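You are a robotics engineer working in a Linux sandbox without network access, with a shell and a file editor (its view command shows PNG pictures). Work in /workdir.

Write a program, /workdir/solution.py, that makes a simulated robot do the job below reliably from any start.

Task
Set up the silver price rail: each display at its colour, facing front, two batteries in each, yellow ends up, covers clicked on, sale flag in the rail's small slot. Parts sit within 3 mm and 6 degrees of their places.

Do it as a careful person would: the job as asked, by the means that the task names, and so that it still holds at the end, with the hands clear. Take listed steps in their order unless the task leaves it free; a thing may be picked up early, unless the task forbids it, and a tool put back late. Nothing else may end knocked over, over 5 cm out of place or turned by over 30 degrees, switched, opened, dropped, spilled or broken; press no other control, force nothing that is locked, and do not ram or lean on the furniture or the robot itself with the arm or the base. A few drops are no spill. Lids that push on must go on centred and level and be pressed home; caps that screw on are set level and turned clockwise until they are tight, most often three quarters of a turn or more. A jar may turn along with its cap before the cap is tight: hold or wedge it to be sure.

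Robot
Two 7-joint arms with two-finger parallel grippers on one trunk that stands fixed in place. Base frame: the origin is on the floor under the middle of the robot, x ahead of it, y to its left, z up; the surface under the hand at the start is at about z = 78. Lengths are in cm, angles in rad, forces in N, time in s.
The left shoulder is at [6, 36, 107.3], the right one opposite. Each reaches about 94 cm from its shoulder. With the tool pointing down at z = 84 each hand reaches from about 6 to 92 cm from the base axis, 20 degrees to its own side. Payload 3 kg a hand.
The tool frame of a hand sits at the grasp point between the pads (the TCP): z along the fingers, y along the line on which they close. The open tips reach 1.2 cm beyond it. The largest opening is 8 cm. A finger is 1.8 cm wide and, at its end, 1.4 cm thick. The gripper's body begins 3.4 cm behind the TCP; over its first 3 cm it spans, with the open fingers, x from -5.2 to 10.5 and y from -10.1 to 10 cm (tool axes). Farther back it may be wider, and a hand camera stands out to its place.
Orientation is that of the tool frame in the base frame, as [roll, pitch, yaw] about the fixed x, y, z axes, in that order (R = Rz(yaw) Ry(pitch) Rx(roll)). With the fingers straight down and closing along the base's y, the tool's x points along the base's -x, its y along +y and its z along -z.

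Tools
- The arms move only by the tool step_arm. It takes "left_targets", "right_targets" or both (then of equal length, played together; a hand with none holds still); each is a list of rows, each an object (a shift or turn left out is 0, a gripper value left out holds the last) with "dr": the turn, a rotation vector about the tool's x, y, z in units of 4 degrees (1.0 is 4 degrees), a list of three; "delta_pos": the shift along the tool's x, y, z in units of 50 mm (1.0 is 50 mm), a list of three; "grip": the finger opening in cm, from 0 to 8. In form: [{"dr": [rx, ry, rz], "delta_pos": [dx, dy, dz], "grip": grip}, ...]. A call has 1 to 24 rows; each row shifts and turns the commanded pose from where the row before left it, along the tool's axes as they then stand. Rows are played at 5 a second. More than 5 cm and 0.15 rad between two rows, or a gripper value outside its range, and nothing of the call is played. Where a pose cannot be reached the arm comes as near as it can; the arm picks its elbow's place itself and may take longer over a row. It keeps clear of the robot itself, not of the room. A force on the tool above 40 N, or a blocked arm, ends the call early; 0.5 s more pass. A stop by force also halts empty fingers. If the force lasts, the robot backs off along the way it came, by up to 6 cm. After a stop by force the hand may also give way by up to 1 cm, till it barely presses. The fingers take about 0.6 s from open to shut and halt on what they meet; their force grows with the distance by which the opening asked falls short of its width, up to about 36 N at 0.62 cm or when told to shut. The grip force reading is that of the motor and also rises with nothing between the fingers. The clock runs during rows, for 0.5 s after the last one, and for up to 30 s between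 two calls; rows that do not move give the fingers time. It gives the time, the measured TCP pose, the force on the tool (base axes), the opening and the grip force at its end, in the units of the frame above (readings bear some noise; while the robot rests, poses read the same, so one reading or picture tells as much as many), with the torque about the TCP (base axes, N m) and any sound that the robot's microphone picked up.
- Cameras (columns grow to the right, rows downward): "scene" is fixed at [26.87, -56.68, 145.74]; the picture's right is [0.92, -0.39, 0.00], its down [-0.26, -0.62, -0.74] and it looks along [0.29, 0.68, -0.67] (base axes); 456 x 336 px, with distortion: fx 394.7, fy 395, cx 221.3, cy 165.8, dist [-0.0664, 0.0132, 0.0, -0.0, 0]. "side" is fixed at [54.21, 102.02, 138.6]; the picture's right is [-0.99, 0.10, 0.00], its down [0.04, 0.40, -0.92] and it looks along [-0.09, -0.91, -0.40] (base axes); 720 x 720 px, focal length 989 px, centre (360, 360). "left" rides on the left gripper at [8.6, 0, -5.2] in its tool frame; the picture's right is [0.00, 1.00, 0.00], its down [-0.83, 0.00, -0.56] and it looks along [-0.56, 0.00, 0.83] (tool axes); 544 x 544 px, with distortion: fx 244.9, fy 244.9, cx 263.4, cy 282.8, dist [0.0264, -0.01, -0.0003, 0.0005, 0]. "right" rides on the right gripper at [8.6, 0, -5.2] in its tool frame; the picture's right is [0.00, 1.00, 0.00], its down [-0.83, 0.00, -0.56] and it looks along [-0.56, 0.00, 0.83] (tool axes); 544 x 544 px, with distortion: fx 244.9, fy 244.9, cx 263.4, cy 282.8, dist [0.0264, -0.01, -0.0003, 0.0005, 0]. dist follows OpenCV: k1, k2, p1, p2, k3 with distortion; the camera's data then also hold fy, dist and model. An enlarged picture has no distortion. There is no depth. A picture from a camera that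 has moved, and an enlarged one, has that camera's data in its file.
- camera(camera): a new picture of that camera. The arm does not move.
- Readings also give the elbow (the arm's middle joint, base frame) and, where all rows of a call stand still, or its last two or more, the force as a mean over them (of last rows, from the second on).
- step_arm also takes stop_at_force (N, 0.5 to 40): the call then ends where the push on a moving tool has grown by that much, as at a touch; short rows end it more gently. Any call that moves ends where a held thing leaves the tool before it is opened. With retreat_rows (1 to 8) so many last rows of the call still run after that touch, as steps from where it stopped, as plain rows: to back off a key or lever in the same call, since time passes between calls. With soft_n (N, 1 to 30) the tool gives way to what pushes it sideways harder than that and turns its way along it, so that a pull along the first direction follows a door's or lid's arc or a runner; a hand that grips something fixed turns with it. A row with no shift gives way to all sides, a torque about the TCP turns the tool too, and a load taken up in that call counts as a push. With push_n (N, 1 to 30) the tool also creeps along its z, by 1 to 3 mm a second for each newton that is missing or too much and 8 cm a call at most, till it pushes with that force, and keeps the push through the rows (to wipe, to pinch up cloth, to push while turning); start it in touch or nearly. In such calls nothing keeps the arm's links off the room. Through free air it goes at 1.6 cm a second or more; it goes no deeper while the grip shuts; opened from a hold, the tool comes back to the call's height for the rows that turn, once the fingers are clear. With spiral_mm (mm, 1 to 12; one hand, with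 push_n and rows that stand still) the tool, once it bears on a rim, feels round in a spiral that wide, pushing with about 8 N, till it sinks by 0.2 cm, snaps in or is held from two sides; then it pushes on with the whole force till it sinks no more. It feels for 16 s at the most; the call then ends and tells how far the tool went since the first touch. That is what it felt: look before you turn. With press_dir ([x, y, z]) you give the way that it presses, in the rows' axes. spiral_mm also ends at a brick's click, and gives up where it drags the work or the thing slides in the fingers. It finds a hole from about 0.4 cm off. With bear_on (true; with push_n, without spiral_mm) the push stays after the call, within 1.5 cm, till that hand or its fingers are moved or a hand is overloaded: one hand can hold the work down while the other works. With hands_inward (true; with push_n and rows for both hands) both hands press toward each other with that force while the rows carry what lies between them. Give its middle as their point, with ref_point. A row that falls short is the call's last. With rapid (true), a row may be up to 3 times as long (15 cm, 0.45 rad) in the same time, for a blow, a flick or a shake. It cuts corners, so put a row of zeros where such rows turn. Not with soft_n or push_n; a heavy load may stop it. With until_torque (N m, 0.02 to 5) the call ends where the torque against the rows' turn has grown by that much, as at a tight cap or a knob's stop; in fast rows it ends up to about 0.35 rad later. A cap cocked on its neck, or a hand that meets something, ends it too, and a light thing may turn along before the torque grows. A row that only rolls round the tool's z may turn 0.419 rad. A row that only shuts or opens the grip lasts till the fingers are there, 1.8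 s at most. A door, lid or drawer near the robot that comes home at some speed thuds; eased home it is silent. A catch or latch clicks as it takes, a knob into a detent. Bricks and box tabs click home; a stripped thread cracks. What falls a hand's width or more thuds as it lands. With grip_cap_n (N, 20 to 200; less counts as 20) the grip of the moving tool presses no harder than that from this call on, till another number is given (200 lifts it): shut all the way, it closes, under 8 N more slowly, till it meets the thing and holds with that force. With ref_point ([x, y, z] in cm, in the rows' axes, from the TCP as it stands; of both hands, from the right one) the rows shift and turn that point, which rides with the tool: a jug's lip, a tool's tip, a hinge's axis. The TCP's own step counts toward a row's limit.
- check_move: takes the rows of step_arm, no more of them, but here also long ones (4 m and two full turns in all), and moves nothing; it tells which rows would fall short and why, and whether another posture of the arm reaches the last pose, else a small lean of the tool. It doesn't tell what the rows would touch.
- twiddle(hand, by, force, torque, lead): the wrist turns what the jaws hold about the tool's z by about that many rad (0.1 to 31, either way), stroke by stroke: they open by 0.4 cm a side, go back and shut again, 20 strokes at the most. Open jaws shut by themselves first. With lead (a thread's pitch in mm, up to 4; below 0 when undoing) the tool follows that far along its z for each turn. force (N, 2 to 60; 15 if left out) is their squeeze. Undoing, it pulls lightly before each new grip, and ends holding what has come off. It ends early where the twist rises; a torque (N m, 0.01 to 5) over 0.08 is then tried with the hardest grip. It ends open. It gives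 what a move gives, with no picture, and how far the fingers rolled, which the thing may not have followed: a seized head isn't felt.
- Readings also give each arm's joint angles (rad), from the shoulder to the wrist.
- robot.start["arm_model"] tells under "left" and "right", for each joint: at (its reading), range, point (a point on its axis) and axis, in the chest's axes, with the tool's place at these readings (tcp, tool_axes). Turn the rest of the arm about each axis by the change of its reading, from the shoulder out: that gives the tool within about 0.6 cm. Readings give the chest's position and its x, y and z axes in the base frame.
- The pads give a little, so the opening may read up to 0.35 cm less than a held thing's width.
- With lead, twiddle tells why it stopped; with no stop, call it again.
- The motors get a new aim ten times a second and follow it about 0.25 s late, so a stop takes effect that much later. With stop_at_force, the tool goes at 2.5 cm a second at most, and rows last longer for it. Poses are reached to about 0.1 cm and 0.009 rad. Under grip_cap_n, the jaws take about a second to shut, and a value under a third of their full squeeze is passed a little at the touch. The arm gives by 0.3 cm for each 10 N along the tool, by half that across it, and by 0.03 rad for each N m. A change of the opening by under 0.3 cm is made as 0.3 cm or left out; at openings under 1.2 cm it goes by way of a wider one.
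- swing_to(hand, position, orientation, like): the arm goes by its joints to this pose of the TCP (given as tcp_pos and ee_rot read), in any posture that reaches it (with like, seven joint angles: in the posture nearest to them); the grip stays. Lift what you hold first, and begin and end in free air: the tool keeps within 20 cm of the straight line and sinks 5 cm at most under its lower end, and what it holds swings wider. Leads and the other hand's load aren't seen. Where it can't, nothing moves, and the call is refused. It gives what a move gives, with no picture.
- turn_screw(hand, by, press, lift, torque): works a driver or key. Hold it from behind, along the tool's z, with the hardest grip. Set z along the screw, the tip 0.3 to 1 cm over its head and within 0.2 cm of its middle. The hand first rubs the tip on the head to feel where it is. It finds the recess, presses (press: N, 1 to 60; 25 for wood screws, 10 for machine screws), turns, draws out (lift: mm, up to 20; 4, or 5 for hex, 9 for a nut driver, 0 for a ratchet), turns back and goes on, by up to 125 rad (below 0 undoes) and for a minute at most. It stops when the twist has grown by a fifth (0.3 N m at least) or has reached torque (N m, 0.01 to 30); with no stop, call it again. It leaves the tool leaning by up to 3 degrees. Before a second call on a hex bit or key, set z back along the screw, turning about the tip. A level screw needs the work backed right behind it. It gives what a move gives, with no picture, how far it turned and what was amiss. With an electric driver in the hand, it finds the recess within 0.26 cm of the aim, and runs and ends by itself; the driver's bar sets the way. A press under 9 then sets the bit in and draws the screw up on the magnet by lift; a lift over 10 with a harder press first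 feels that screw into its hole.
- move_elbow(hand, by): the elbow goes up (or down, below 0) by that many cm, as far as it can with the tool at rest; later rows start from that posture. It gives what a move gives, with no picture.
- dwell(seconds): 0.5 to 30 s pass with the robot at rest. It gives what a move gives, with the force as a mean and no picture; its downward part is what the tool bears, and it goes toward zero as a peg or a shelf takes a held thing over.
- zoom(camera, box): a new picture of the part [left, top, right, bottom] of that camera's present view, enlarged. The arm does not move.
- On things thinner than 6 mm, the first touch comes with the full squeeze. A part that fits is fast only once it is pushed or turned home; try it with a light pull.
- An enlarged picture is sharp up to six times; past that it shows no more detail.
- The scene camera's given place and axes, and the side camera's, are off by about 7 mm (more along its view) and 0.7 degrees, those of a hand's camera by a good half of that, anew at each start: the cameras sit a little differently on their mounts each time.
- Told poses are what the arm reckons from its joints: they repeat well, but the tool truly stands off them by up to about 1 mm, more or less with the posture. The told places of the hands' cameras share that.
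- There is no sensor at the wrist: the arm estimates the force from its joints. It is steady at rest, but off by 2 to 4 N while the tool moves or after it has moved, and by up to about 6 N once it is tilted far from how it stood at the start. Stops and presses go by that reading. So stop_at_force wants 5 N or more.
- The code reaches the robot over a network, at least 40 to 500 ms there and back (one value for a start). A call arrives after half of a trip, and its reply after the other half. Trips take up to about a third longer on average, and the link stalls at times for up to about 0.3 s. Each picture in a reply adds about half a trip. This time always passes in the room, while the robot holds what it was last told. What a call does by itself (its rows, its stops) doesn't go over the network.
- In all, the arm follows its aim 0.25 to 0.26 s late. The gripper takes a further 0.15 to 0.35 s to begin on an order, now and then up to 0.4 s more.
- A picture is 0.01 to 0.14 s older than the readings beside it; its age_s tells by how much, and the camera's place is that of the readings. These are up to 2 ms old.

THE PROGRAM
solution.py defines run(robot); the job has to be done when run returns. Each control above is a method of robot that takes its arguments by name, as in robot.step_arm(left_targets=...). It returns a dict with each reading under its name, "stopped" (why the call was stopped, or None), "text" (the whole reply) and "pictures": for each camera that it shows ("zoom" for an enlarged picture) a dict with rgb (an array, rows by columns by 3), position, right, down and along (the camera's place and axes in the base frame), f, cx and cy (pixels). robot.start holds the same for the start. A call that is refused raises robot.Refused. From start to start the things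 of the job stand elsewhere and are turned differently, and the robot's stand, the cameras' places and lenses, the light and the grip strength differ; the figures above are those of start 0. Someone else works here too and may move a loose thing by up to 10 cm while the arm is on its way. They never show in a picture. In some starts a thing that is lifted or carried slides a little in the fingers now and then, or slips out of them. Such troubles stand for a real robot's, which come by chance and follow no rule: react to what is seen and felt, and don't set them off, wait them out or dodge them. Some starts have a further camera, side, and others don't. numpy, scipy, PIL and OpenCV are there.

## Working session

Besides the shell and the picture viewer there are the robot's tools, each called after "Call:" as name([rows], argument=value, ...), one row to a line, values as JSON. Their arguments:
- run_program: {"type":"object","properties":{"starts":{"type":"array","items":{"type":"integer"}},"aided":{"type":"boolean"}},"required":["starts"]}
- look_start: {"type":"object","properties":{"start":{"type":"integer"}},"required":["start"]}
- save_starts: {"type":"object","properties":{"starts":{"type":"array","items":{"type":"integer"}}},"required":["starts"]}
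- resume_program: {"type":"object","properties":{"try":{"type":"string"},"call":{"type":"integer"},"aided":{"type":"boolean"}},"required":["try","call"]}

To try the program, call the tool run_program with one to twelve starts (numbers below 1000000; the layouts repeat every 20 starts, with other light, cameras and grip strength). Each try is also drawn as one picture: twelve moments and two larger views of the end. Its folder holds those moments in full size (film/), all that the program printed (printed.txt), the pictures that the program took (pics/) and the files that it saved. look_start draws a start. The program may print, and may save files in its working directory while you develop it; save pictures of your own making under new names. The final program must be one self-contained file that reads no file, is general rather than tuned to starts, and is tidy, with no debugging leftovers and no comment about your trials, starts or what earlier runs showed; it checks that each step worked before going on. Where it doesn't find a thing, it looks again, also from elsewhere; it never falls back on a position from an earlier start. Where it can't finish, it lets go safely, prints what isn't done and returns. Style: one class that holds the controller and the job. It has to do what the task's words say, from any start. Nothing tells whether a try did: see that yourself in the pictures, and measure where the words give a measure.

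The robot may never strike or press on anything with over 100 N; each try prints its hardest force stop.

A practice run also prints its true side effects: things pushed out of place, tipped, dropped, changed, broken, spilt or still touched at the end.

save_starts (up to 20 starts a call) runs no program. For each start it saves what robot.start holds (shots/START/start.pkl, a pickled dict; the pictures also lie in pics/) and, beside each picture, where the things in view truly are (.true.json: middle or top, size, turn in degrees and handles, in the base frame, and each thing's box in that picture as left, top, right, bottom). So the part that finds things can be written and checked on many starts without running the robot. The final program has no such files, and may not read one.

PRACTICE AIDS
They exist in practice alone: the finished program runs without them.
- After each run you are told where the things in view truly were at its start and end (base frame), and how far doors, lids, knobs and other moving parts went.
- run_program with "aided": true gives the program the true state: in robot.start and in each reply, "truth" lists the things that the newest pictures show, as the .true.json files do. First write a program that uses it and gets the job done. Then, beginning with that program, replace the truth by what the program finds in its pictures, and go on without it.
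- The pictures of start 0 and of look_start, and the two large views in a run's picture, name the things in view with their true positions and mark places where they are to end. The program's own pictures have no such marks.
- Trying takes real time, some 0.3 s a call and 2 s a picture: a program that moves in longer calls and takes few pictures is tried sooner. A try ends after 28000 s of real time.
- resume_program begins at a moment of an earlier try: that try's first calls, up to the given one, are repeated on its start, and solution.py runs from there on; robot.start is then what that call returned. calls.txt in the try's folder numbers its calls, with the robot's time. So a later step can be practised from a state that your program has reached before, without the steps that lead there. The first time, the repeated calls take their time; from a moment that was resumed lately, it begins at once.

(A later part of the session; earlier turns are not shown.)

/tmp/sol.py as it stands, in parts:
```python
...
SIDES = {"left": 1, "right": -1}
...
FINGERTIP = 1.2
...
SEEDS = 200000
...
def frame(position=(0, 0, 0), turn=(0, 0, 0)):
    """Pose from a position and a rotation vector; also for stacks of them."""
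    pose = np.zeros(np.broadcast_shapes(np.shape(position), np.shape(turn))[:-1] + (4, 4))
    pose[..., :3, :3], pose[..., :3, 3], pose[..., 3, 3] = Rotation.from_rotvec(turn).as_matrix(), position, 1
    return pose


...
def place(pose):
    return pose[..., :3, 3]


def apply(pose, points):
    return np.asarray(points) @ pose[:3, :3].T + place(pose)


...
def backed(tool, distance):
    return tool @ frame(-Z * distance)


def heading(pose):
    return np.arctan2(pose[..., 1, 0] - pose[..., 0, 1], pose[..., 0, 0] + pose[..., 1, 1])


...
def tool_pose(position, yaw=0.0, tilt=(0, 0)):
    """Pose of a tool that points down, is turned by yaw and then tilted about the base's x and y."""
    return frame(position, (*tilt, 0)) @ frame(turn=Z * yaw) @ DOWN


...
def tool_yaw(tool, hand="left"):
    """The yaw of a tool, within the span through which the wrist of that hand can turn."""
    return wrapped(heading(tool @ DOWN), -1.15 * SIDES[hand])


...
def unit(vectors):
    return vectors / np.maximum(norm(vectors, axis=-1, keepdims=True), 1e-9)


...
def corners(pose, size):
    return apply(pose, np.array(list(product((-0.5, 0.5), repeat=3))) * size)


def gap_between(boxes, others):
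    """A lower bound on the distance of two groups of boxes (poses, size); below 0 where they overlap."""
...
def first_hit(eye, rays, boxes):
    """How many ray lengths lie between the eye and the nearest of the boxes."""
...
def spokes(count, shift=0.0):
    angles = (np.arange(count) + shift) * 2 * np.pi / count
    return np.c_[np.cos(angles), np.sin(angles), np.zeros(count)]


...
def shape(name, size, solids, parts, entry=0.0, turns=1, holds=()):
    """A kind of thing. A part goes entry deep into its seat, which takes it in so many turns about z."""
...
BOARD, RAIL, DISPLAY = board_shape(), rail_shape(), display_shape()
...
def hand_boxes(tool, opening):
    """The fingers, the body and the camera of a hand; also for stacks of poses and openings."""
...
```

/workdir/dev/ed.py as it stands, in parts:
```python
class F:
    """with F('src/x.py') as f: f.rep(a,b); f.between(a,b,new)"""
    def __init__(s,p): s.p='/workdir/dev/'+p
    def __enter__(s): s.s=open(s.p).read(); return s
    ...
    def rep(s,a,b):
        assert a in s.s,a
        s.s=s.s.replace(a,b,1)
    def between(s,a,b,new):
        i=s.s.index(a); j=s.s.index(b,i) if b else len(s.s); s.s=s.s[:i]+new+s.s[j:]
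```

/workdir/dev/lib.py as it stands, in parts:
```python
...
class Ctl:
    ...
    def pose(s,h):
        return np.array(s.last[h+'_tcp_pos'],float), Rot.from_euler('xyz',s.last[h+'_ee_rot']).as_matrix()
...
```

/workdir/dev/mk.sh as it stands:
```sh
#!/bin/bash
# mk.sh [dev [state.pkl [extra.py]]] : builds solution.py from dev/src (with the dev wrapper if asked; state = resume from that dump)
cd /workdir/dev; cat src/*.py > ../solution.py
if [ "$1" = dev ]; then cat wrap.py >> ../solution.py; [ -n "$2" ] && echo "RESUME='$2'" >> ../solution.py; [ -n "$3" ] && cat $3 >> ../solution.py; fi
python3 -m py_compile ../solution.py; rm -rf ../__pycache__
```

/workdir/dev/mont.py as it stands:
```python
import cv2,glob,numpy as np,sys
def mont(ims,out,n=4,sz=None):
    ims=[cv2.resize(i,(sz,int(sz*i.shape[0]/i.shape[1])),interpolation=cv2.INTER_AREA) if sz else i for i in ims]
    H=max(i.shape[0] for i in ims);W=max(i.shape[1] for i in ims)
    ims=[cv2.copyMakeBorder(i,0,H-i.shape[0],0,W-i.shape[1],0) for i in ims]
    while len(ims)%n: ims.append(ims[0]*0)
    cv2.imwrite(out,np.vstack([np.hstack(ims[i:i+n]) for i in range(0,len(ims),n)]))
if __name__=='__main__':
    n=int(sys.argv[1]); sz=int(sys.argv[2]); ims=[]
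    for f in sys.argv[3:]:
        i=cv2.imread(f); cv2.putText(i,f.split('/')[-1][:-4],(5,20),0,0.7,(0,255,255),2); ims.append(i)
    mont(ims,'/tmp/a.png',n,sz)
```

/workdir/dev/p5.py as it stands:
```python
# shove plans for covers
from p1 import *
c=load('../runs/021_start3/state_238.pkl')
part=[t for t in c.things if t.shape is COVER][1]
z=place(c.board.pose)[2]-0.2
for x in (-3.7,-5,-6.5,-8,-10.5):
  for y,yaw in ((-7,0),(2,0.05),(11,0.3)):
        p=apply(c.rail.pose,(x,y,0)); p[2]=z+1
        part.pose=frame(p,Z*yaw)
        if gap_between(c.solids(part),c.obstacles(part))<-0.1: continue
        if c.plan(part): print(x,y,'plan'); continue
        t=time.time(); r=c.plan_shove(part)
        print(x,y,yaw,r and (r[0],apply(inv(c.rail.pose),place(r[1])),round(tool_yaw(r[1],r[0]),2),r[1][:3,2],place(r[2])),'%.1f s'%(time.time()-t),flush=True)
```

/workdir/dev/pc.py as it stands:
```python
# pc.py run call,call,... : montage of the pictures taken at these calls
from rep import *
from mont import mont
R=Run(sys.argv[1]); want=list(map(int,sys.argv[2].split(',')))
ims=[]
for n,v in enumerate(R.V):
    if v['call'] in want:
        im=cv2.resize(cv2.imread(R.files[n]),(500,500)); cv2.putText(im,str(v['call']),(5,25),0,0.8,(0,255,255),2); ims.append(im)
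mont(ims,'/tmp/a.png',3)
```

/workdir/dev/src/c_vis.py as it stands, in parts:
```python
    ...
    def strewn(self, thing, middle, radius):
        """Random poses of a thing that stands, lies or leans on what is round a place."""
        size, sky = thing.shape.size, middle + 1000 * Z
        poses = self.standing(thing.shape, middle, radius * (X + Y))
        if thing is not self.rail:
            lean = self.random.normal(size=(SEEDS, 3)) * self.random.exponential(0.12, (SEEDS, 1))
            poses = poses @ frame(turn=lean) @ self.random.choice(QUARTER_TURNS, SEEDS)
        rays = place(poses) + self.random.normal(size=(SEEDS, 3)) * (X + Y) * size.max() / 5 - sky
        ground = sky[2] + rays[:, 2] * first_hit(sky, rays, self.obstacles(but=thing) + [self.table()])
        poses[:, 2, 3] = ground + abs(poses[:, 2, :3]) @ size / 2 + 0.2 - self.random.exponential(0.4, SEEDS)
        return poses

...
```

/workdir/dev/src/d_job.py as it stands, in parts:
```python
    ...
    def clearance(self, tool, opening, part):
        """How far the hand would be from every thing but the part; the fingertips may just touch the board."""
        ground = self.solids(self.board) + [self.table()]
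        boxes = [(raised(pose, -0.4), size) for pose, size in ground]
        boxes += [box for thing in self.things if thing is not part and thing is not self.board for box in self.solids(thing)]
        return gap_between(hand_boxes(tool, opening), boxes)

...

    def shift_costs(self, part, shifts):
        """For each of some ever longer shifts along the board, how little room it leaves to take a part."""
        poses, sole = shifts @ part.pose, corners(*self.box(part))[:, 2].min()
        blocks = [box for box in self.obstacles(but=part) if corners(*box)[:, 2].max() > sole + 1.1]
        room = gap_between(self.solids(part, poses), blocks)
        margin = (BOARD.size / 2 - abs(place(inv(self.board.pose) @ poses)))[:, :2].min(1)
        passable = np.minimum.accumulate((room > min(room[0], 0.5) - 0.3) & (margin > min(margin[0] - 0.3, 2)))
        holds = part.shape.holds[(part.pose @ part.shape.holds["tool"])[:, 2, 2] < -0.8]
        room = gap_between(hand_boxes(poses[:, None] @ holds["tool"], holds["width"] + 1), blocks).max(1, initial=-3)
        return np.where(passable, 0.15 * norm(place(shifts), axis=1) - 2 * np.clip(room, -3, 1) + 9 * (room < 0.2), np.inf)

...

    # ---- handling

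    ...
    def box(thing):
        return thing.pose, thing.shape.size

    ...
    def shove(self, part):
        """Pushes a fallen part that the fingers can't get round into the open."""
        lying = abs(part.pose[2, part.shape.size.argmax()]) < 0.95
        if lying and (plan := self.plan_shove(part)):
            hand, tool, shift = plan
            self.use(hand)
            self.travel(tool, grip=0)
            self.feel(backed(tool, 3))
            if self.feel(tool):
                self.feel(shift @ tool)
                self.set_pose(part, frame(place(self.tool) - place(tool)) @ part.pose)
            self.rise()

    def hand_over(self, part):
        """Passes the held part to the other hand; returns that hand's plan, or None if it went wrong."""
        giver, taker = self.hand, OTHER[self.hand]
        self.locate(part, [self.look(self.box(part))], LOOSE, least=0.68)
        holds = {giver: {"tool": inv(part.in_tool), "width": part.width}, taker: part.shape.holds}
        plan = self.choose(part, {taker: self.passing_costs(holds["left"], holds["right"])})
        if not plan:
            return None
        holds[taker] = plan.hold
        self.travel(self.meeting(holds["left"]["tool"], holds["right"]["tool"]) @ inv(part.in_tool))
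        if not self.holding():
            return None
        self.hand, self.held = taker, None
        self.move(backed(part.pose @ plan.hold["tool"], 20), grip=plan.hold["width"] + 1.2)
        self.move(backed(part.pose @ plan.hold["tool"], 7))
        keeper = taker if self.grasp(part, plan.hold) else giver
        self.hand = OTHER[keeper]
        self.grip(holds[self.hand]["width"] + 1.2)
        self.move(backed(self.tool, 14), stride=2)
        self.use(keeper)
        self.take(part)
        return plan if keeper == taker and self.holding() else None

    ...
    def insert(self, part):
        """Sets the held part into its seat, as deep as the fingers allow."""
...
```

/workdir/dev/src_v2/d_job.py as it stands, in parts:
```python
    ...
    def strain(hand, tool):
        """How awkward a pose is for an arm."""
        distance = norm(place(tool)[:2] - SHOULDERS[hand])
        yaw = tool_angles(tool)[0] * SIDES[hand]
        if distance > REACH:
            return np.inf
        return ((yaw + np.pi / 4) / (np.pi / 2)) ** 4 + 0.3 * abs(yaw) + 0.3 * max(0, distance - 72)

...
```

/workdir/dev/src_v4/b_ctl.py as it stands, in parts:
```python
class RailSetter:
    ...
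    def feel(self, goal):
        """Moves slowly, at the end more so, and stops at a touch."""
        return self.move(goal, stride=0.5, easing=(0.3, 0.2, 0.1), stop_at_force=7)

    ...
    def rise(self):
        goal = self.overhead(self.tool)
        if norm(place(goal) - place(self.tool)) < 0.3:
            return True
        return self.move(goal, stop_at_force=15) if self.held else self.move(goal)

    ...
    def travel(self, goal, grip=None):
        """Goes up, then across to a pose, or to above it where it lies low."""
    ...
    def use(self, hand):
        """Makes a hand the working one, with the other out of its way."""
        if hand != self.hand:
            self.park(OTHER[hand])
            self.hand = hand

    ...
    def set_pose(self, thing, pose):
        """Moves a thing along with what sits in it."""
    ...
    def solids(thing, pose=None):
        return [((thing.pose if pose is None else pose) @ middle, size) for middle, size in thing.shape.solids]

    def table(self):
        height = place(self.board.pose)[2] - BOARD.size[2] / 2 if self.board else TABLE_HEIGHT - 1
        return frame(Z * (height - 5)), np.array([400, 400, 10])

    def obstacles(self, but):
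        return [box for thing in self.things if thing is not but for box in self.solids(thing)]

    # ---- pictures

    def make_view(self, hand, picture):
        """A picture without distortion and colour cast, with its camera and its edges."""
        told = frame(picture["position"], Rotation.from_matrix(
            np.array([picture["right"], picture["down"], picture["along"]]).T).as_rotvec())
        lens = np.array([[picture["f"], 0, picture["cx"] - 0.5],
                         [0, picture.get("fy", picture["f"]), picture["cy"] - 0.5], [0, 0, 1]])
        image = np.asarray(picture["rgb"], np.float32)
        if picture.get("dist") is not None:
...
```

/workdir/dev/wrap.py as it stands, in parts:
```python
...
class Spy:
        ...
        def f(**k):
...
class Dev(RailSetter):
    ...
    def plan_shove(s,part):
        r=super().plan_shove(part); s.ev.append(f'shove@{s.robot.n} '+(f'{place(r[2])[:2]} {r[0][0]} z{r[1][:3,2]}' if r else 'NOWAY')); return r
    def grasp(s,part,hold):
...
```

Call:
resume_program(try="021_start3", call=238, aided=true)

```text
start 3: the program ran to its end; ended at 1237 s after 307 calls; force stops 0; side effects: none; picture: runs/044_start3/film.png
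truly, at the start (base frame, cm): price display middle [48.5, 4.1, 82.0], turned -90.0 degrees; battery middle [48.0, -16.0, 81.9], turned -90.0 degrees; battery middle [48.0, -20.5, 81.9], turned -90.0 degrees; price display middle [48.5, -7.3, 82.0], turned -90.0 degrees; battery middle [48.0, -25.0, 81.9], turned -90.0 degrees; battery middle [43.0, -16.0, 81.9], turned -90.0 degrees; price display middle [48.5, 15.5, 82.0], turned -90.0 degrees; battery middle [43.0, -20.5, 81.9], turned -90.0 degrees; battery middle [43.0, -25.0, 81.9], turned -90.0 degrees; sale flag middle [56.8, -23.5, 83.6], turned -90.0 degrees; battery cover middle [44.1, 1.8, 80.4], turned 104.0 degrees; battery cover middle [44.2, -9.9, 80.4], turned 87.0 degrees; battery cover middle [42.5, 15.5, 80.4], turned -90.0 degrees; spray bottle trigger middle [84.8, 2.0, 100.5], turned to -0.0 degrees (shut 0.0, open 20.0); delivery note middle [69.4, -20.0, 78.0], turned -95.0 degrees; crumpled paper middle [68.1, -5.6, 79.6]
truly, at the end (base frame, cm): price display middle [57.5, 13.5, 84.4], turned -90.0 degrees; battery middle [57.6, 11.4, 86.6], turned -90.0 degrees; battery middle [57.4, 1.5, 86.6], turned -90.0 degrees; price display middle [57.5, 3.5, 84.4], turned -90.0 degrees; battery middle [57.5, -8.5, 86.6], turned -89.0 degrees; battery middle [57.5, 15.4, 86.6], turned -90.0 degrees; price display middle [57.5, -6.5, 84.4], turned -90.0 degrees; battery middle [57.4, 5.5, 86.6], turned -90.0 degrees; battery middle [57.5, -4.5, 86.6], turned -90.0 degrees; sale flag middle [56.6, -23.5, 83.6], turned -90.0 degrees; battery cover middle [48.4, 15.6, 80.0], turned -90.0 degrees; battery cover middle [53.5, -20.9, 80.5], turned -88.0 degrees; battery cover middle [52.7, 7.6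, 80.4], turned 93.0 degrees
truly, parts that move: spray bottle trigger turns from 0 (shut) to 20 (open) degrees: -0 at the start, -0 to -0 on the way, -0 at the end; right bench drawer slides from 0 (shut) to 380 (open) mm: 0 at the start, 0 to 0 on the way, 0 at the end

DROP 2 (-6, -6): None cR0 not yet refind cover@12 True [53.45 -4.92 80.5 ] up1.00 e[ 0.15  0.08 -0.   -0.15  1.72 90.  ] NOPLAN shove@24 [ -0.76 -10.47] r z[ 0.43  0.   -0.9 ] swing_to@36 refind cover@32 True [ 53.38 -14.62  80.42] up0.99 e[ 0.08  0.08 -0.08  0.24  6.65 90.  ]; None cR0 not yet NOPLAN shove@46 [ 0.19 -2.49] r z[ 0.3   0.   -0.96] refind cover@51 True [ 53.39 -16.39  80.42] up0.99 e[ 0.09  0.11 -0.08  0.41  5.9  90.  ]; None cR0 not yet NOPLAN shove@63 [ 0.24 -2.49] l z[ 0.3   0.   -0.96] swing_to@84 refind cover@70 True [ 53.49 -18.1   80.45] up-0.02 e[-0.01  0.1  -0.05 -0.25 91.2  90.  ]; None cR0 not yet NOPLAN shove@86 [ 0.35 -3.48] l z[ 0.  0. -1.] refind cover@94 True [ 53.57 -20.83  80.47] up-0.02 e[ 0.07  0.07 -0.03  0.72 91.37 90.  ]; 
DROP 2 (-8, 5): None cL0 not yet refind cover@121 True [49.72  6.11 80.37] up1.00 e[ 0.02  0.11 -0.03  0.39  0.68  0.  ] NOPLAN shove@133 [-0.74 12.48] r z[ 0.  0. -1.] refind cover@138 True [48.45 15.61 80.05] up0.51 e[ 0.05  0.01  0.05  0.02 59.39 61.  ]; None cL0 not yet NOPLAN shove@152 [-0.   3.5] r z[ 0.  0. -1.] refind cover@158 True [48.47 15.61 80.07] up0.50 e[ 0.07  0.01  0.07  0.02 59.86 61.  ]; None cL0 not yet NOPLAN shove@172 [0.  3.5] r z[ 0.  0. -1.] refind cover@179 True [48.48 15.56 80.04] up0.51 e[ 0.08 -0.04  0.04 -0.08 59.66 61.  ]; None cL0 not yet NOPLAN shove@193 [0.01 3.5 ] l z[ 0.  0. -1.] refind cover@197 True [48.49 15.55 80.09] up0.51 e[ 0.09 -0.05  0.09 -0.09 59.66 61.  ]; 
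DROP 2 (-5, 10): None cL0 not yet refind cover@221 True [52.59 11.02 80.38] up1.00 e[ 0.09  0.02 -0.02 -0.05  1.01  0.  ] NOPLAN shove@233 [ 0.56 -2.44] l z[ 0.3   0.   -0.96] refind cover@238 True [52.86  9.23 80.38] up1.00 e[ 0.06  0.03 -0.02  0.29  1.29  0.  ]; None cL0 not yet NOPLAN shove@250 [-0.49  2.45] l z[ 0.43  0.   -0.9 ] refind cover@255 True [52.76 11.17 80.39] up1.00 e[ 0.06 -0.03 -0.01  0.45  1.51  0.  ]; None cR0 not yet NOPLAN shove@267 [ 0.28 -2.48] r z[ 0.3   0.   -0.96] refind cover@274 True [52.69  9.33 80.35] up1.00 e[-0.01  0.13 -0.05  0.    0.81  0.  ]; None cL0 not yet NOPLAN shove@286 [ 0.22 -2.49] l z[ 0.3   0.   -0.96] refind cover@293 True [52.73  7.62 80.38] up1.00 e[ 0.03  0.02 -0.02  0.17  1.43  0.  ]; The price rail is set up.
real 1874 cpu 235 pics 96
```

```bash
cd /workdir/dev; cat > /tmp/e.py <<'E'
import sys; sys.path.insert(0,'/workdir/dev')
from ed import F
with F('src/b_ctl.py') as f:
    f.rep('''    # ---- pictures
''','''    def ground(self, points, boxes):
        """The height of the table, or of the boxes on it, at these points."""
        sky = points[0] + 1000 * Z
        return sky[2] + (points - sky)[:, 2] * first_hit(sky, points - sky, boxes + [self.table()])

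    # ---- pictures
''')
with F('src/c_vis.py') as f:
    f.rep("        size, sky = thing.shape.size, middle + 1000 * Z\n","        size = thing.shape.size\n")
    f.between("        rays = place(poses) + self.random","        poses[:, 2, 3] =",'''        feet = place(poses) + self.random.normal(size=(SEEDS, 3)) * (X + Y) * size.max() / 5
        ground = self.ground(feet, self.obstacles(but=thing))
''')
with F('src/d_job.py') as f:
    f.between("    def shift_costs(self","    # ---- handling",'''    def pushes(self, part):
        """Ways to push a lying part: the point pushed, the part's motions step by step, and a cost for each step."""
        middle, length = place(part.pose), unit(part.pose[:3, part.shape.size.argmax()] * (X + Y))
        foot = np.r_[middle[:2], self.ground(middle[None], self.solids(self.board))[0] + 0.55]
        steps, angles = np.arange(0, 30, 0.7), np.arange(0, 1.5, 0.1)
        for way in (*spokes(4, np.arctan2(length[1], length[0]) * 2 / np.pi), *spokes(4) @ self.rail.pose[:3, :3].T):
            yield foot, frame(np.outer(steps, way)), 2 + 0.15 * steps
        for end, sense in product(np.outer((-1, 1), length) * part.shape.size.max(), (-Z, Z)):
            pivot = middle - 0.2 * end
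            yield foot + 0.38 * end, frame(pivot, np.outer(angles, sense)) @ frame(-pivot), angles

    def crowding(self, part, motions):
        """How little room there is to take a part after each of these motions; infinite once its way is barred."""
        poses, sole = motions @ part.pose, corners(*self.box(part))[:, 2].min()
        blocks = [box for box in self.obstacles(but=part) if corners(*box)[:, 2].max() > sole + 1.1]
        room = gap_between(self.solids(part, poses), blocks)
        margin = (BOARD.size / 2 - abs(place(inv(self.board.pose) @ poses)))[:, :2].min(1)
        passable = np.minimum.accumulate((room > min(room[0], 0) - 0.5) & (margin > min(margin[0] - 0.3, 1.2)))
        holds = part.shape.holds[(part.pose @ part.shape.holds["tool"])[:, 2, 2] < -0.8]
        room = gap_between(hand_boxes(poses[:, None] @ holds["tool"], holds["width"] + 1), blocks).max(1, initial=-3)
        return np.where(passable, 9 * (room < 0.2) - 2 * np.clip(room, -3, 1), np.inf)

    def beside(self, part, point, way):
        """Poses of the shut fingers, upright or leaning, from which they push on a point of a part; and their costs."""
        spots = np.array(list(product(np.arange(1.5, 8, 0.3), (0, -0.6, 0.6))))
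        turns = np.array([backed(tool_pose(Z * abs(pitch), heading(self.rail.pose) + yaw) @ frame(turn=Y * pitch), FINGERTIP)
                          for yaw, pitch in product(np.arange(8) * np.pi / 4, (0, -0.3, 0.3, -0.45, 0.45))])
        tools = frame(point - spots @ [way, np.cross(Z, way)])[:, None] @ turns
        near = abs(gap_between(hand_boxes(tools, 0), self.solids(part)) - 0.4) < 0.16
        return tools[near], (2 * abs(spots[:, 1:]) + 20 * (1 + turns[:, 2, 2]))[near]

    def plan_shove(self, part):
        """A hand and the poses through which its shut fingers push a part to where it can be taken; or None."""
        best, least = None, np.inf
        for point, motions, costs in self.pushes(part):
            tools, tool_costs = self.beside(part, point, unit(apply(motions[1], point) - point))
            paths = frame(np.einsum("sij,tj->sti", motions[:, :3], tools[:, :, 3]) - place(tools)) @ tools
            free = np.minimum.accumulate(self.clearance(paths, 0, part) > 0.15)
            costs = (costs + self.crowding(part, motions))[:, None] + tool_costs + part.tries * self.random.random()
            for hand in SIDES:
                totals = np.where(free, costs + strain(hand, tools), np.inf)[4:]
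                if totals.min(initial=np.inf) < least:
                    last, index = np.unravel_index(totals.argmin(), totals.shape)
                    best, least = (hand, paths[:last + 5, index]), totals.min()
        return best

''')
    f.between("            hand, tool, shift = plan","    def hand_over",'''            hand, path = plan
            self.use(hand)
            self.travel(path[0], grip=0)
            self.feel(backed(path[0], 3))
            all(self.feel(tool) for tool in path[np.linspace(0, len(path) - 1, 5).astype(int)])
            self.set_pose(part, frame(place(self.tool) - place(path[0])) @ part.pose)
            self.rise()

''')
with F('wrap.py') as f:
    f.rep("f'{place(r[2])[:2]} {r[0][0]} z{r[1][:3,2]}'","f'{place(r[1][0])[:2]}>{place(r[1][-1])[:2]} {r[0][0]} z{r[1][0,:3,2]}'")
with F('p5.py') as f:
    f.rep("r and (r[0],apply(inv(c.rail.pose),place(r[1])),round(tool_yaw(r[1],r[0]),2),r[1][:3,2],place(r[2]))","*((r[0],*apply(inv(c.rail.pose),place(r[1][[0,-1]])),round(tool_yaw(r[1][0],r[0]),2),r[1][0,:3,2]) if r else [None])")
    f.rep("z=place","part.tries=1; z=place")
    f.rep("(11,0.3)","(11,0.3),(11,0)")
E
python3 /tmp/e.py; python3 p5.py
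```

```text
-3.7 -7 0 left [ -4.07 -13.     0.53] [-4.   12.2   0.53] -3.14 [ 0.3   0.   -0.96] 6.4 s
-3.7 2 0.05 left [-4.05 -4.    0.53] [-4.05 12.1   0.53] -3.14 [ 0.3   0.   -0.96] 6.7 s
-3.7 11 0 right [-4.07  5.    0.53] [-4.05 12.    0.53] 3.14 [ 0.3   0.   -0.96] 6.7 s
-5 -7 0 right [ -5.35 -13.     0.53] [-5.35 12.2   0.53] 0.0 [ 0.3   0.   -0.96] 6.1 s
-5 2 0.05 right [-5.35 -4.    0.53] [-5.35 12.1   0.53] 0.0 [ 0.3   0.   -0.96] 6.4 s
-5 11 0.3 left [-5.35  4.7   0.53] [-5.35 11.7   0.53] 0.0 [ 0.3   0.   -0.96] 6.9 s
-5 11 0 left [-5.37  5.    0.53] [-5.35 12.    0.54] 0.0 [ 0.3   0.   -0.96] 6.5 s
-6.5 -7 0 left [-4.04 -3.07  0.61] [-10.84  -4.35   0.61] -3.14 [ 0.43  0.   -0.9 ] 6.6 s
-6.5 2 0.05 right [-6.82 -4.02  0.28] [-7.58 12.06  0.29] 0.0 [ 0.  0. -1.] 6.4 s
-6.5 11 0.3 left [-7.1   4.7   0.29] [-7.1  11.    0.29] 0.0 [ 0.  0. -1.] 6.9 s
-6.5 11 0 right [-4.03  7.65  0.62] [-9.86  8.21  0.62] 3.14 [ 0.43  0.   -0.9 ] 6.3 s
-8 -7 0 right [-10.74  -3.68   0.53] [-5.79 -3.43  0.53] 0.0 [ 0.3   0.   -0.96] 5.9 s
-8 2 0.05 right [-5.5  -1.2   0.53] [-10.79  -1.12   0.53] 0.0 [ 0.3   0.   -0.96] 6.1 s
-8 11 0.3 left [-9.96  7.03  0.53] [-6.02  7.4   0.53] 0.0 [ 0.3   0.   -0.96] 6.9 s
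-8 11 0 left [-5.65 14.32  0.54] [-10.94  14.     0.54] 0.0 [ 0.3   0.   -0.96] 6.0 s
-10.5 -7 0 right [-10.5  -13.     0.28] [-10.5   12.2    0.28] 0.0 [ 0.  0. -1.] 6.3 s
-10.5 2 0.05 left [-8.26  5.42  0.29] [-10.97   5.83   0.29] 0.0 [ 0.  0. -1.] 6.1 s
-10.5 11 0.3 left [-12.1    7.03   0.29] [-8.25  7.62  0.29] 0.0 [ 0.  0. -1.] 7.0 s
-10.5 11 0 left [-12.91   7.69   0.29] [-8.09  7.69  0.29] 0.0 [ 0.  0. -1.] 5.9 s
```

```bash
cd /workdir/dev; cat h.py > hx.py; echo "DROPS=[(2,(-6,-6),1.57,(0,0),83.0),(2,(-8,5),1.5,(0,0),83.5),(2,(-5,10),1.8,(0,0),83.5)]" >> hx.py; ./mk.sh dev /workdir/runs/021_start3/state_238.pkl hx.py
```

```text
(no output)
```

Call:
resume_program(try="021_start3", call=238, aided=true)

```text
start 3: the program ran to its end; ended at 1175 s after 298 calls; force stops 0; side effects: wj hood0 is still touched; picture: runs/045_start3/film.png
truly, at the start (base frame, cm): price display middle [48.5, 4.1, 82.0], turned -90.0 degrees; battery middle [48.0, -16.0, 81.9], turned -90.0 degrees; battery middle [48.0, -20.5, 81.9], turned -90.0 degrees; price display middle [48.5, -7.3, 82.0], turned -90.0 degrees; battery middle [48.0, -25.0, 81.9], turned -90.0 degrees; battery middle [43.0, -16.0, 81.9], turned -90.0 degrees; price display middle [48.5, 15.5, 82.0], turned -90.0 degrees; battery middle [43.0, -20.5, 81.9], turned -90.0 degrees; battery middle [43.0, -25.0, 81.9], turned -90.0 degrees; sale flag middle [56.8, -23.5, 83.6], turned -90.0 degrees; battery cover middle [44.1, 1.8, 80.4], turned 104.0 degrees; battery cover middle [44.2, -9.9, 80.4], turned 87.0 degrees; battery cover middle [42.5, 15.5, 80.4], turned -90.0 degrees; spray bottle trigger middle [84.8, 2.0, 100.5], turned to -0.0 degrees (shut 0.0, open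 20.0); delivery note middle [69.4, -20.0, 78.0], turned -95.0 degrees; crumpled paper middle [68.1, -5.6, 79.6]
truly, at the end (base frame, cm): price display middle [57.5, 13.4, 84.4], turned -90.0 degrees; battery middle [57.6, 11.4, 86.6], turned -90.0 degrees; battery middle [57.5, 1.5, 86.6], turned -90.0 degrees; price display middle [57.5, 3.5, 84.4], turned -90.0 degrees; battery middle [57.5, -8.5, 86.6], turned -89.0 degrees; battery middle [57.5, 15.4, 86.6], turned -90.0 degrees; price display middle [57.5, -6.5, 84.4], turned -90.0 degrees; battery middle [57.4, 5.5, 86.6], turned -90.0 degrees; battery middle [57.5, -4.6, 86.6], turned -90.0 degrees; sale flag middle [56.6, -23.5, 83.6], turned -90.0 degrees; battery cover middle [35.9, 46.5, 109.8], turned 0.0 degrees; battery cover middle [57.5, -6.5, 88.2], turned -90.0 degrees; battery cover middle [52.8, 11.5, 80.4], turned 77.0 degrees
truly, parts that move: spray bottle trigger turns from 0 (shut) to 20 (open) degrees: -0 at the start, -0 to -0 on the way, -0 at the end; right bench drawer slides from 0 (shut) to 380 (open) mm: 0 at the start, 0 to 0 on the way, 0 at the end

DROP 2 (-6, -6): None cL0 not yet refind cover@12 True [51.79 -4.92 80.33] up1.00 e[ 0.09 -0.02 -0.07  0.34  0.88  0.  ] NOPLAN shove@24 [ 51.16 -10.91]>[52.26 12.86] r z[ 0.3   0.   -0.96] refind cover@34 True [52.2  18.47 80.35] up1.00 e[ 0.1   0.07 -0.05  0.25  0.99  0.  ]; l passes 0 at [0. 2. 1.] way [ 0.  0. -1.] cl [1. 0. 0.] c 2.6 cL1; 
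DROP 2 (-8, 5): None cL0 not yet refind cover@84 True [47.72  5.86 80.43] up-0.00 e[ 0.02  0.06 -0.07  0.76 90.21 90.  ] NOPLAN shove@96 [50.08  9.2 ]>[46.84  9.65] l z[ 0.  0. -1.] refind cover@104 True [45.84  5.75 80.54] up1.00 e[ 0.04  0.05  0.04  0.67  1.08 90.  ]; l passes 0 at [0.  0.  0.8] way [ 0.  0. -1.] cl [-1.  0.  0.] c 0.0 cR0 not yet nograsp@123 swing_to@152 refind cover@124 True [ 42.33 -18.42  80.26] up1.00 e[-15.17 -11.92  -7.94  -0.26   2.54   0.  ]; None cR0 not yet NOPLAN shove@164 [ 42.34 -24.42]>[ 42.33 -20.22] r z[ 0.  0. -1.] refind cover@172 True [ 42.34 -18.38  80.24] up1.00 e[-15.16 -11.88  -7.96  -0.37   2.53   0.  ]; None cR0 not yet NOPLAN shove@184 [ 42.36 -24.38]>[ 42.35 -20.18] r z[ 0.  0. -1.] refind cover@192 True [ 42.35 -18.41  80.25] up1.00 e[-15.15 -11.91  -7.95  -0.27   2.38   0.  ]; 
DROP 2 (-5, 10): None cL0 not yet refind cover@216 True [52.8  11.53 80.34] up1.00 e[ 0.    0.03 -0.06  0.06  1.77  0.  ] NOPLAN shove@230 [51.87  5.23]>[51.84 12.93] l z[ 0.3   0.   -0.96] refind cover@234 True [52.8  11.55 80.34] up1.00 e[-0.    0.05 -0.06  0.02  1.65  0.  ]; None cL0 not yet NOPLAN shove@246 [51.86  5.24]>[51.84 12.94] l z[ 0.3   0.   -0.96] refind cover@250 True [52.8  11.53 80.35] up1.00 e[ 0.    0.03 -0.05  0.05  1.2   0.  ]; None cL0 not yet NOPLAN shove@262 [51.87  5.23]>[51.85 12.93] l z[ 0.3   0.   -0.96] refind cover@266 True [52.78 11.53 80.35] up1.00 e[-0.02  0.03 -0.05 -0.05  1.55  0.  ]; None cL0 not yet NOPLAN shove@278 [49.04  8.9 ]>[51.03  7.64] l z[ 0.3   0.   -0.96] refind cover@282 True [52.82 11.53 80.36] up1.00 e[ 0.02  0.03 -0.04  0.07  1.24  0.  ]; The price rail is set up.
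real 2618 cpu 254 pics 99
```

```bash
cd /workdir/runs/045_start3; sed -n '/call 114/,/step 12[5-6]/p' log.txt | cut -c1-210 | head -30; grep -A7 "^FIT cover.*call 230\|^FIT cover.*call 278" log.txt | cut -c1-200; cd /workdir/dev; python3 pc.py 045_start3 110,112,114,116,119,121,126,128,130
```

```text
FIT cover [52.8  11.53 80.34] call 230 None
  step 231 l 24 [48.61, 5.23, 91.69] F [1.8, 0.4, 0.8] w 1.45 q [ 0.3  0.1  0.3  2.4 -0.6  0.4  1.1]  
  step 232 l 19 [50.92, 5.2, 84.21] F [0.4, -0.6, 1.0] w 1.43 q [ 0.3  0.4  0.2  2.3 -0.9  0.3  1.3]  
  step 233 l 10 [51.48, 5.22, 82.78] F [1.5, -0.9, 0.6] w 1.43 q [ 0.4  0.4  0.2  2.3 -0.9  0.3  1.4] ft hand): the force on the tool changed by as much 
  step 234 l 3 [48.64, 5.26, 91.73] F [0.4, -0.1, -1.1] w 1.43 q [ 0.3  0.1  0.3  2.4 -0.6  0.4  1.1]  
  step 235 l 5 [56.14, 11.53, 101.85] F [1.7, -0.3, -1.7] w 1.41 q [0.1 0.3 0.4 1.9 0.  1.3 0.4]  
  step 237 l 6 [47.77, 14.01, 101.5] F [2.3, 0.3, -1.7] w 1.41 q [ 0.1 -0.2  0.4  2.5  0.1  0.8 -0.1]  
  step 239 l 14 [52.91, 11.53, 92.96] F [-0.8, 0.4, -0.9] w 1.39 q [ 0.1  0.2  0.4  2.3 -0.2  0.7  1.8]  
--
FIT cover [52.78 11.53 80.35] call 278 None
  step 279 l 24 [45.75, 8.85, 91.82] F [2.2, 0.9, -0.6] w 1.24 q [-0.6  0.   1.2  2.6 -0.5  0.3  1.1]  
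  step 280 l 20 [48.18, 8.93, 84.13] F [0.7, -0.1, 0.1] w 1.24 q [-0.3  0.4  0.8  2.4 -1.3  0.4  1.6]  
  step 281 l 9 [48.81, 8.91, 82.18] F [0.0, 0.2, 0.6] w 1.24 q [-0.3  0.5  0.8  2.4 -1.4  0.4  1.6] ft hand): the force on the tool changed by as much 
  step 282 l 3 [45.8, 8.89, 91.71] F [1.6, 0.0, -0.6] w 1.24 q [-0.7  0.   1.3  2.6 -0.6  0.3  1.1]  
  step 283 l 6 [56.35, 11.52, 101.82] F [0.6, -0.5, -1.4] w 1.24 q [-0.5  0.5  1.1  1.8 -0.3  1.4  0.6]  
  step 285 l 6 [47.89, 14.02, 101.66] F [1.8, 0.4, -2.2] w 1.24 q [-1.5  0.5  2.   2.4 -0.6  0.9  0.4]  
  step 287 l 14 [52.89, 11.56, 92.64] F [0.7, -0.1, 1.2] w 1.24 q [-1.5 -0.4  2.   2.3  0.4  0.8  1.3]  
```

View /tmp/a.png

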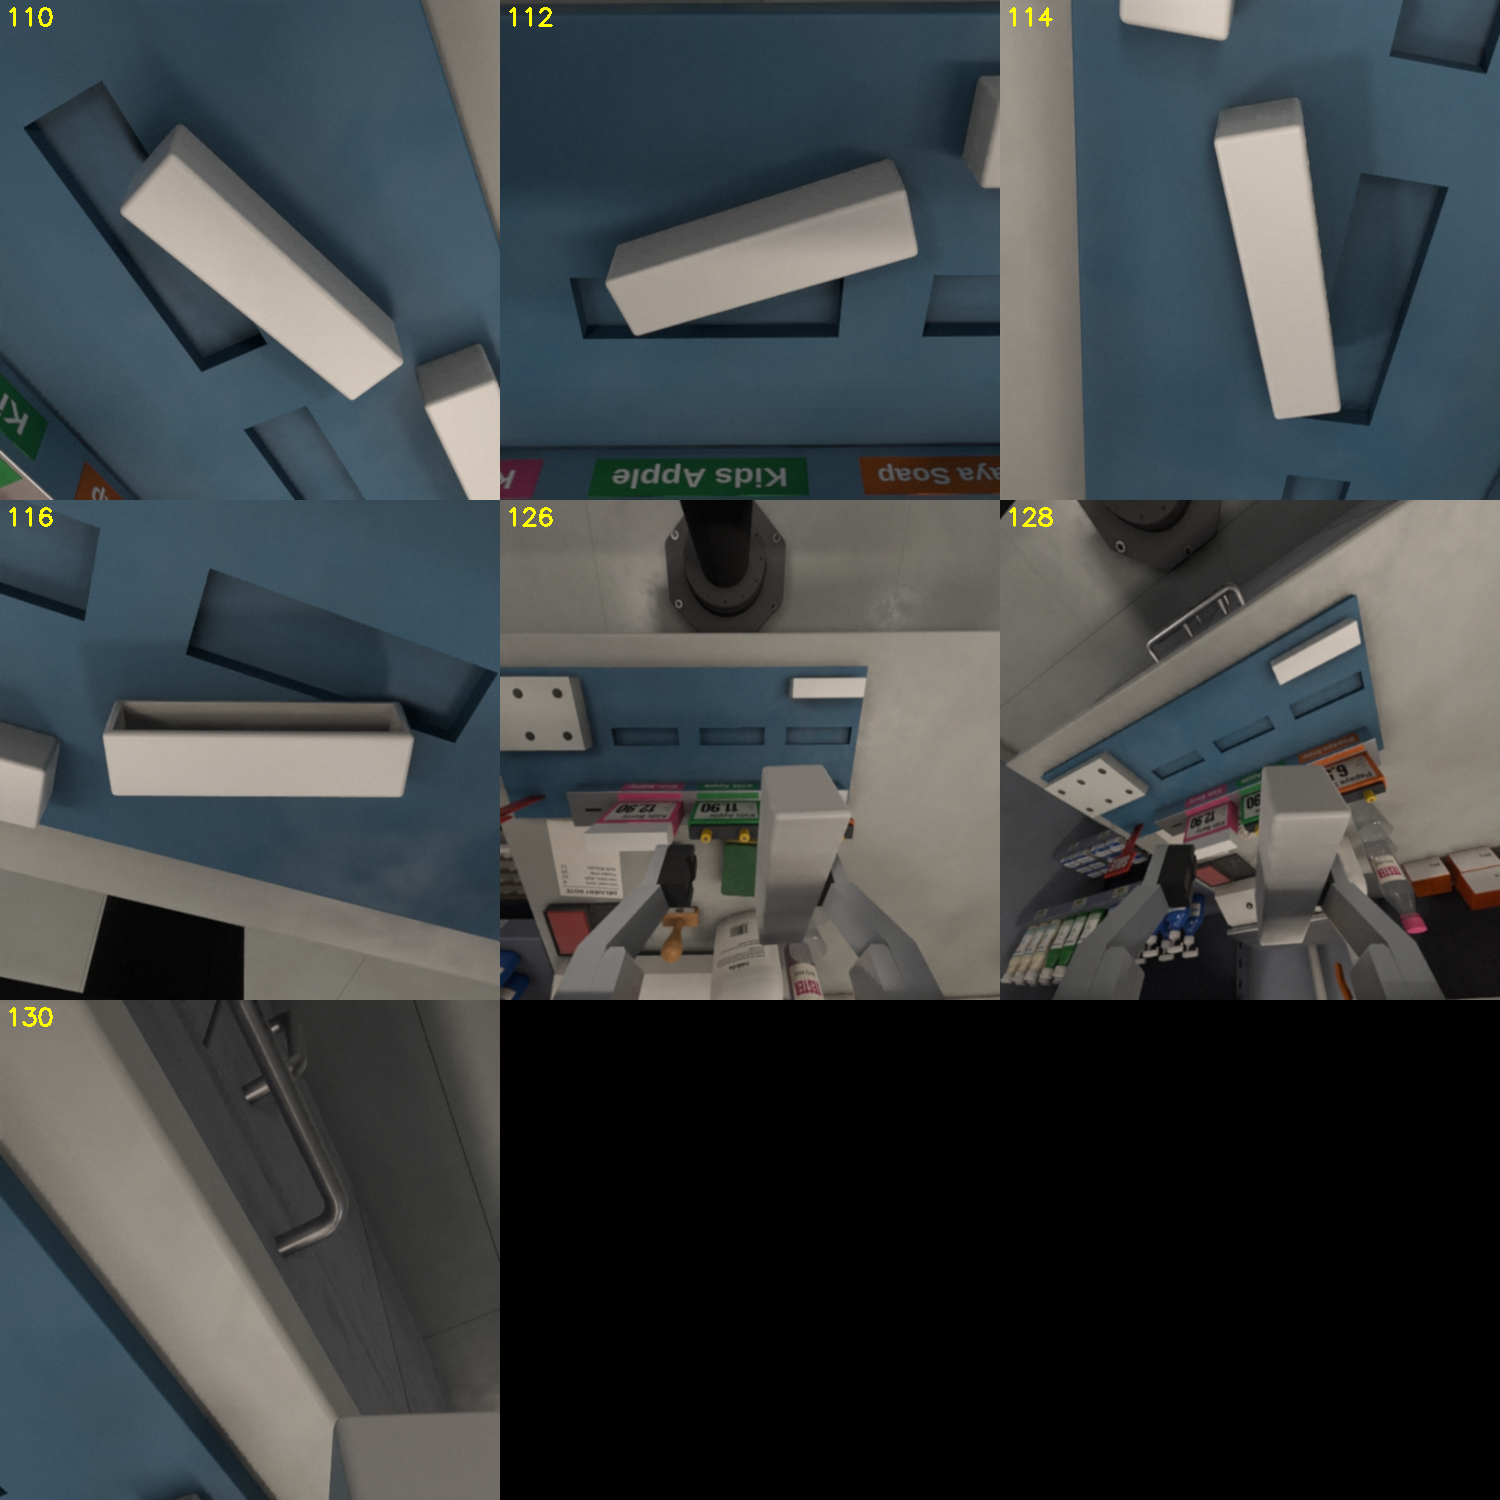

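```bash
cd /workdir/dev; cat rep.py; grep -n "^   M" ../runs/045_start3/log.txt | cut -c1-170 | head -40
```

```text
"""offline replay of a run's measurements: R=Run('018_start0'); s,thing,views,rec=R.case(162)"""
import glob,os
from off import *
from PIL import Image
SH={x.name:x for x in (BOARD,RAIL,DISPLAY,BATTERY,COVER,FLAG)}
class Run:
    def __init__(s,name):
        d='/workdir/runs/'+name; s.V,s.M,s.whites=pickle.load(open(d+'/log.pkl','rb'))[:3]
        f=sorted(glob.glob(d+'/pics/*.png'),key=lambda p:int(os.path.basename(p).split('_')[0]))
        f=[p for p in f if not os.path.basename(p).startswith('000')]
        s.files=[d+'/pics/000_left.png',d+'/pics/000_right.png']
        nstart=sum(v['call']==0 for v in s.V); s.files=s.files[:nstart]+f[len(f)-len(s.V)+nstart:]
        assert len(s.files)==len(s.V),(len(s.files),len(s.V))
        s.cache={}
    def ctl(s):
        c=RailSetter.__new__(RailSetter); c.random=np.random.default_rng(0); c.whites=dict(s.whites); c.lenses={}; c.held=None; c.hand=None
        c.mounts={h:[] for h in SIDES}; c.tools={}; c.things=[]; c.rail=c.board=None
        return c
    def view(s,n):
        if n not in s.cache:
            v=s.V[n]; c=s.ctl(); h=v['hand']
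            c.reply={h+'_width':v['width'],OTHER[h]+'_width':v.get('other',(0,8))[1]}; c.tools[OTHER[h]]=v.get('other',(tool_pose((36,-46*SIDES[h],110)),8))[0]; c.reading=lambda hand:v['tool']
            w=c.make_view(h,dict(v['pic'],rgb=np.array(Image.open(s.files[n]).convert('RGB'))))
            w.n=n; w.tool=v['tool']; w.truth=v['truth']; w.call=v['call']
            if len(s.cache)>14: s.cache.pop(next(iter(s.cache)))
            s.cache[n]=w
        return s.cache[n]
    def case(s,k):
        r=s.M[k]; c=s.ctl(); c.camera_errors=r['errors']; by={}
        def mk(sn):
            if sn[0] not in by:
                t=new_thing(SH[sn[1]],sn[2]); t.pose=sn[3]; by[sn[0]]=t
            return by[sn[0]]
        c.things=[mk(x) for x in r['things']]; th=mk(r['thing']); vs=[]
        for n in r['views']:
            w=s.view(n); v=s.V[n]; w.load=by.get(v['load']); w.load_boxes=v['load_boxes']; vs.append(w)
        if len(c.things)>1: c.rail,c.board=c.things[:2]
        return c,th,vs,r
def true_pose(th,truth):
    T=[t for t in truth if t['name']==NAMES[th.shape.name]]
    return min(T,key=lambda t:norm(place(th.pose)-t['centre'])) if T else None
2:   M0 cover  [2] r 0.91 moved [ 0.04 -0.08 -0.03 -0.74  0.26  0.13] err [ 0.09  0.   -0.1   0.5   0.83  0.  ] 
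4:   M1 cover  [4] r 0.91 moved [-0.    0.02 -0.    0.29  0.01 -0.02] err [ 0.09  0.02 -0.1   0.48  0.55  0.  ] 
20:   M2 cover  [18, 20, 22, 24] r 0.90 moved [ 0.01  0.01  0.   -0.15 -1.37 -0.15] err [ 0.09 -0.02 -0.07  0.34  0.88  0.  ] 
40:   M3 cover  [42, 44, 46, 48] r 0.89 moved [ 0.01 -0.01  0.01 -0.21 -1.03 -0.07] err [ 0.1   0.07 -0.05  0.25  0.99  0.  ] 
44:   M4 cover  [50] r 0.91 moved [ 0.03 -0.02 -0.04 -0.44  0.73 -0.07] err [ 0.12  0.05 -0.09  0.18  0.62  0.  ] 
46:   M5 cover  [52] r 0.91 moved [-0.02  0.03  0.04  0.56  0.19  0.01] err [ 0.11  0.09 -0.05  0.19  0.07  0.  ] 
51:   M6 cover HELD [57] r 0.88 moved [-0.03  0.05  0.02  0.03  0.11  0.57] err [ 0.04  0.04 -0.06 -0.37  0.13  0.  ] [-1.94  0.02  0.95]
52:   M7 display  [57] r 0.75 moved [-0.01  0.04  0.01  0.2  -0.46  0.17] err [ 0.04  0.07 -0.06  0.52  0.18  0.  ] 
56:   M8 cover HELD [61] r 0.87 moved [-0.01  0.    0.   -0.07 -0.05 -0.04] err [ 0.05  0.05 -0.06  0.36  0.3   0.  ] [-1.94  0.02  0.95]
57:   M9 display  [57, 61] r 0.76 moved [ 0.02 -0.08 -0.06 -0.29  0.17 -0.33] err [ 0.05 -0.01 -0.11  0.2   0.17  0.  ] 
59:   M10 cover HELD [63] r 0.88 moved [ 0.01  0.   -0.01 -0.05  0.12 -0.03] err [ 0.03  0.01 -0.03  0.38  0.15  0.  ] [-1.94  0.02  0.94]
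60:   M11 display  [57, 63] r 0.74 moved [-0.01  0.01  0.01  0.01 -0.04  0.05] err [ 0.05 -0.   -0.11  0.25  0.15  0.  ] 
62:   M12 cover HELD [65] r 0.88 moved [-0.    0.    0.01 -0.02 -0.13 -0.01] err [ 0.06  0.05 -0.03  0.4   0.22  0.  ] [-1.94  0.02  0.95]
70:   M13 cover  [73] r 0.91 moved [-0.01 -0.04  0.02 -0.1   0.03  0.01] err [ 0.03 -0.03 -0.09  0.26  0.1   0.  ] 
73:   M14 cover  [75] r 0.90 moved [ 0.03 -0.08 -0.04 -0.65 -0.05 -0.07] err [ 0.07  0.01 -0.11 -0.04  0.73  0.  ] 
75:   M15 cover  [77] r 0.92 moved [ 0.03  0.01 -0.    0.17  0.11  0.04] err [ 0.11  0.03 -0.11  0.01  0.53  0.  ] 
90:   M16 cover  [90, 92, 94, 96] r 0.90 moved [ 0.    0.01  0.01 -0.26  0.08 -0.16] err [ 0.02  0.06 -0.07  0.76 90.21 90.  ] 
106:   M17 cover  [110, 112, 114, 116] r 0.88 moved [ 0.02  0.02  0.04  0.46 -0.41  0.12] err [ 0.04  0.05  0.04  0.67  1.08 90.  ] 
110:   M18 cover  [118] r 0.79 moved [ 0.04 -0.26 -0.21  0.49  0.67 -1.63] err [ 0.08 -0.21 -0.17 -0.95  1.8  90.  ] 
112:   M19 cover  [120] r 0.88 moved [ 0.04 -0.11 -0.4  -0.95 -0.76  1.42] err [ 0.12 -0.32 -0.57  0.46  1.13 90.  ] 
123:   M20 cover  [130, 132, 134, 136] r 0.60 FAIL 
130:   M21 cover  [142, 144, 146, 148] r 0.62 FAIL 
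141:   M22 cover  [158, 160, 162, 164] r 0.72 moved [ 0.04  0.01 -0.   -0.69 -0.8  -0.28] err [-15.17 -11.92  -7.94  -0.26   2.54   0.  ] 
158:   M23 cover  [178, 180, 182, 184] r 0.72 moved [ 0.04 -0.01 -0.05 -0.53 -0.67 -0.18] err [-15.16 -11.88  -7.96  -0.37   2.53   0.  ] 
175:   M24 cover  [198, 200, 202, 204] r 0.73 moved [ 0.05 -0.01 -0.04 -0.45 -0.84 -0.06] err [-15.15 -11.91  -7.95  -0.27   2.38   0.  ] 
178:   M25 cover  [206] r 0.90 moved [ 0.03  0.02  0.04  0.03  0.4  -0.07] err [ 0.07  0.08 -0.04 -0.01  0.29  0.  ] 
180:   M26 cover  [208] r 0.91 moved [-0.03 -0.01 -0.05  0.46  0.18  0.08] err [ 0.04  0.07 -0.09  0.07  0.28  0.  ] 
198:   M27 cover  [224, 226, 228, 230] r 0.89 moved [ 0.    0.02 -0.   -0.1  -0.25 -0.13] err [ 0.    0.03 -0.06  0.06  1.77  0.  ] 
210:   M28 cover  [240, 242, 244, 246] r 0.89 moved [-0.    0.01 -0.01 -0.02 -0.26  0.11] err [-0.    0.05 -0.06  0.02  1.65  0.  ] 
223:   M29 cover  [256, 258, 260, 262] r 0.89 moved [ 0.01  0.01 -0.01 -0.29 -1.    0.01] err [ 0.    0.03 -0.05  0.05  1.2   0.  ] 
236:   M30 cover  [272, 274, 276, 278] r 0.89 moved [ 0.01  0.   -0.01 -0.24 -0.51  0.01] err [-0.02  0.03 -0.05 -0.05  1.55  0.  ] 
250:   M31 cover  [288, 290, 293, 295] r 0.90 moved [ 0.01 -0.01 -0.03 -0.   -0.52 -0.03] err [ 0.02  0.03 -0.04  0.07  1.24  0.  ] 
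```

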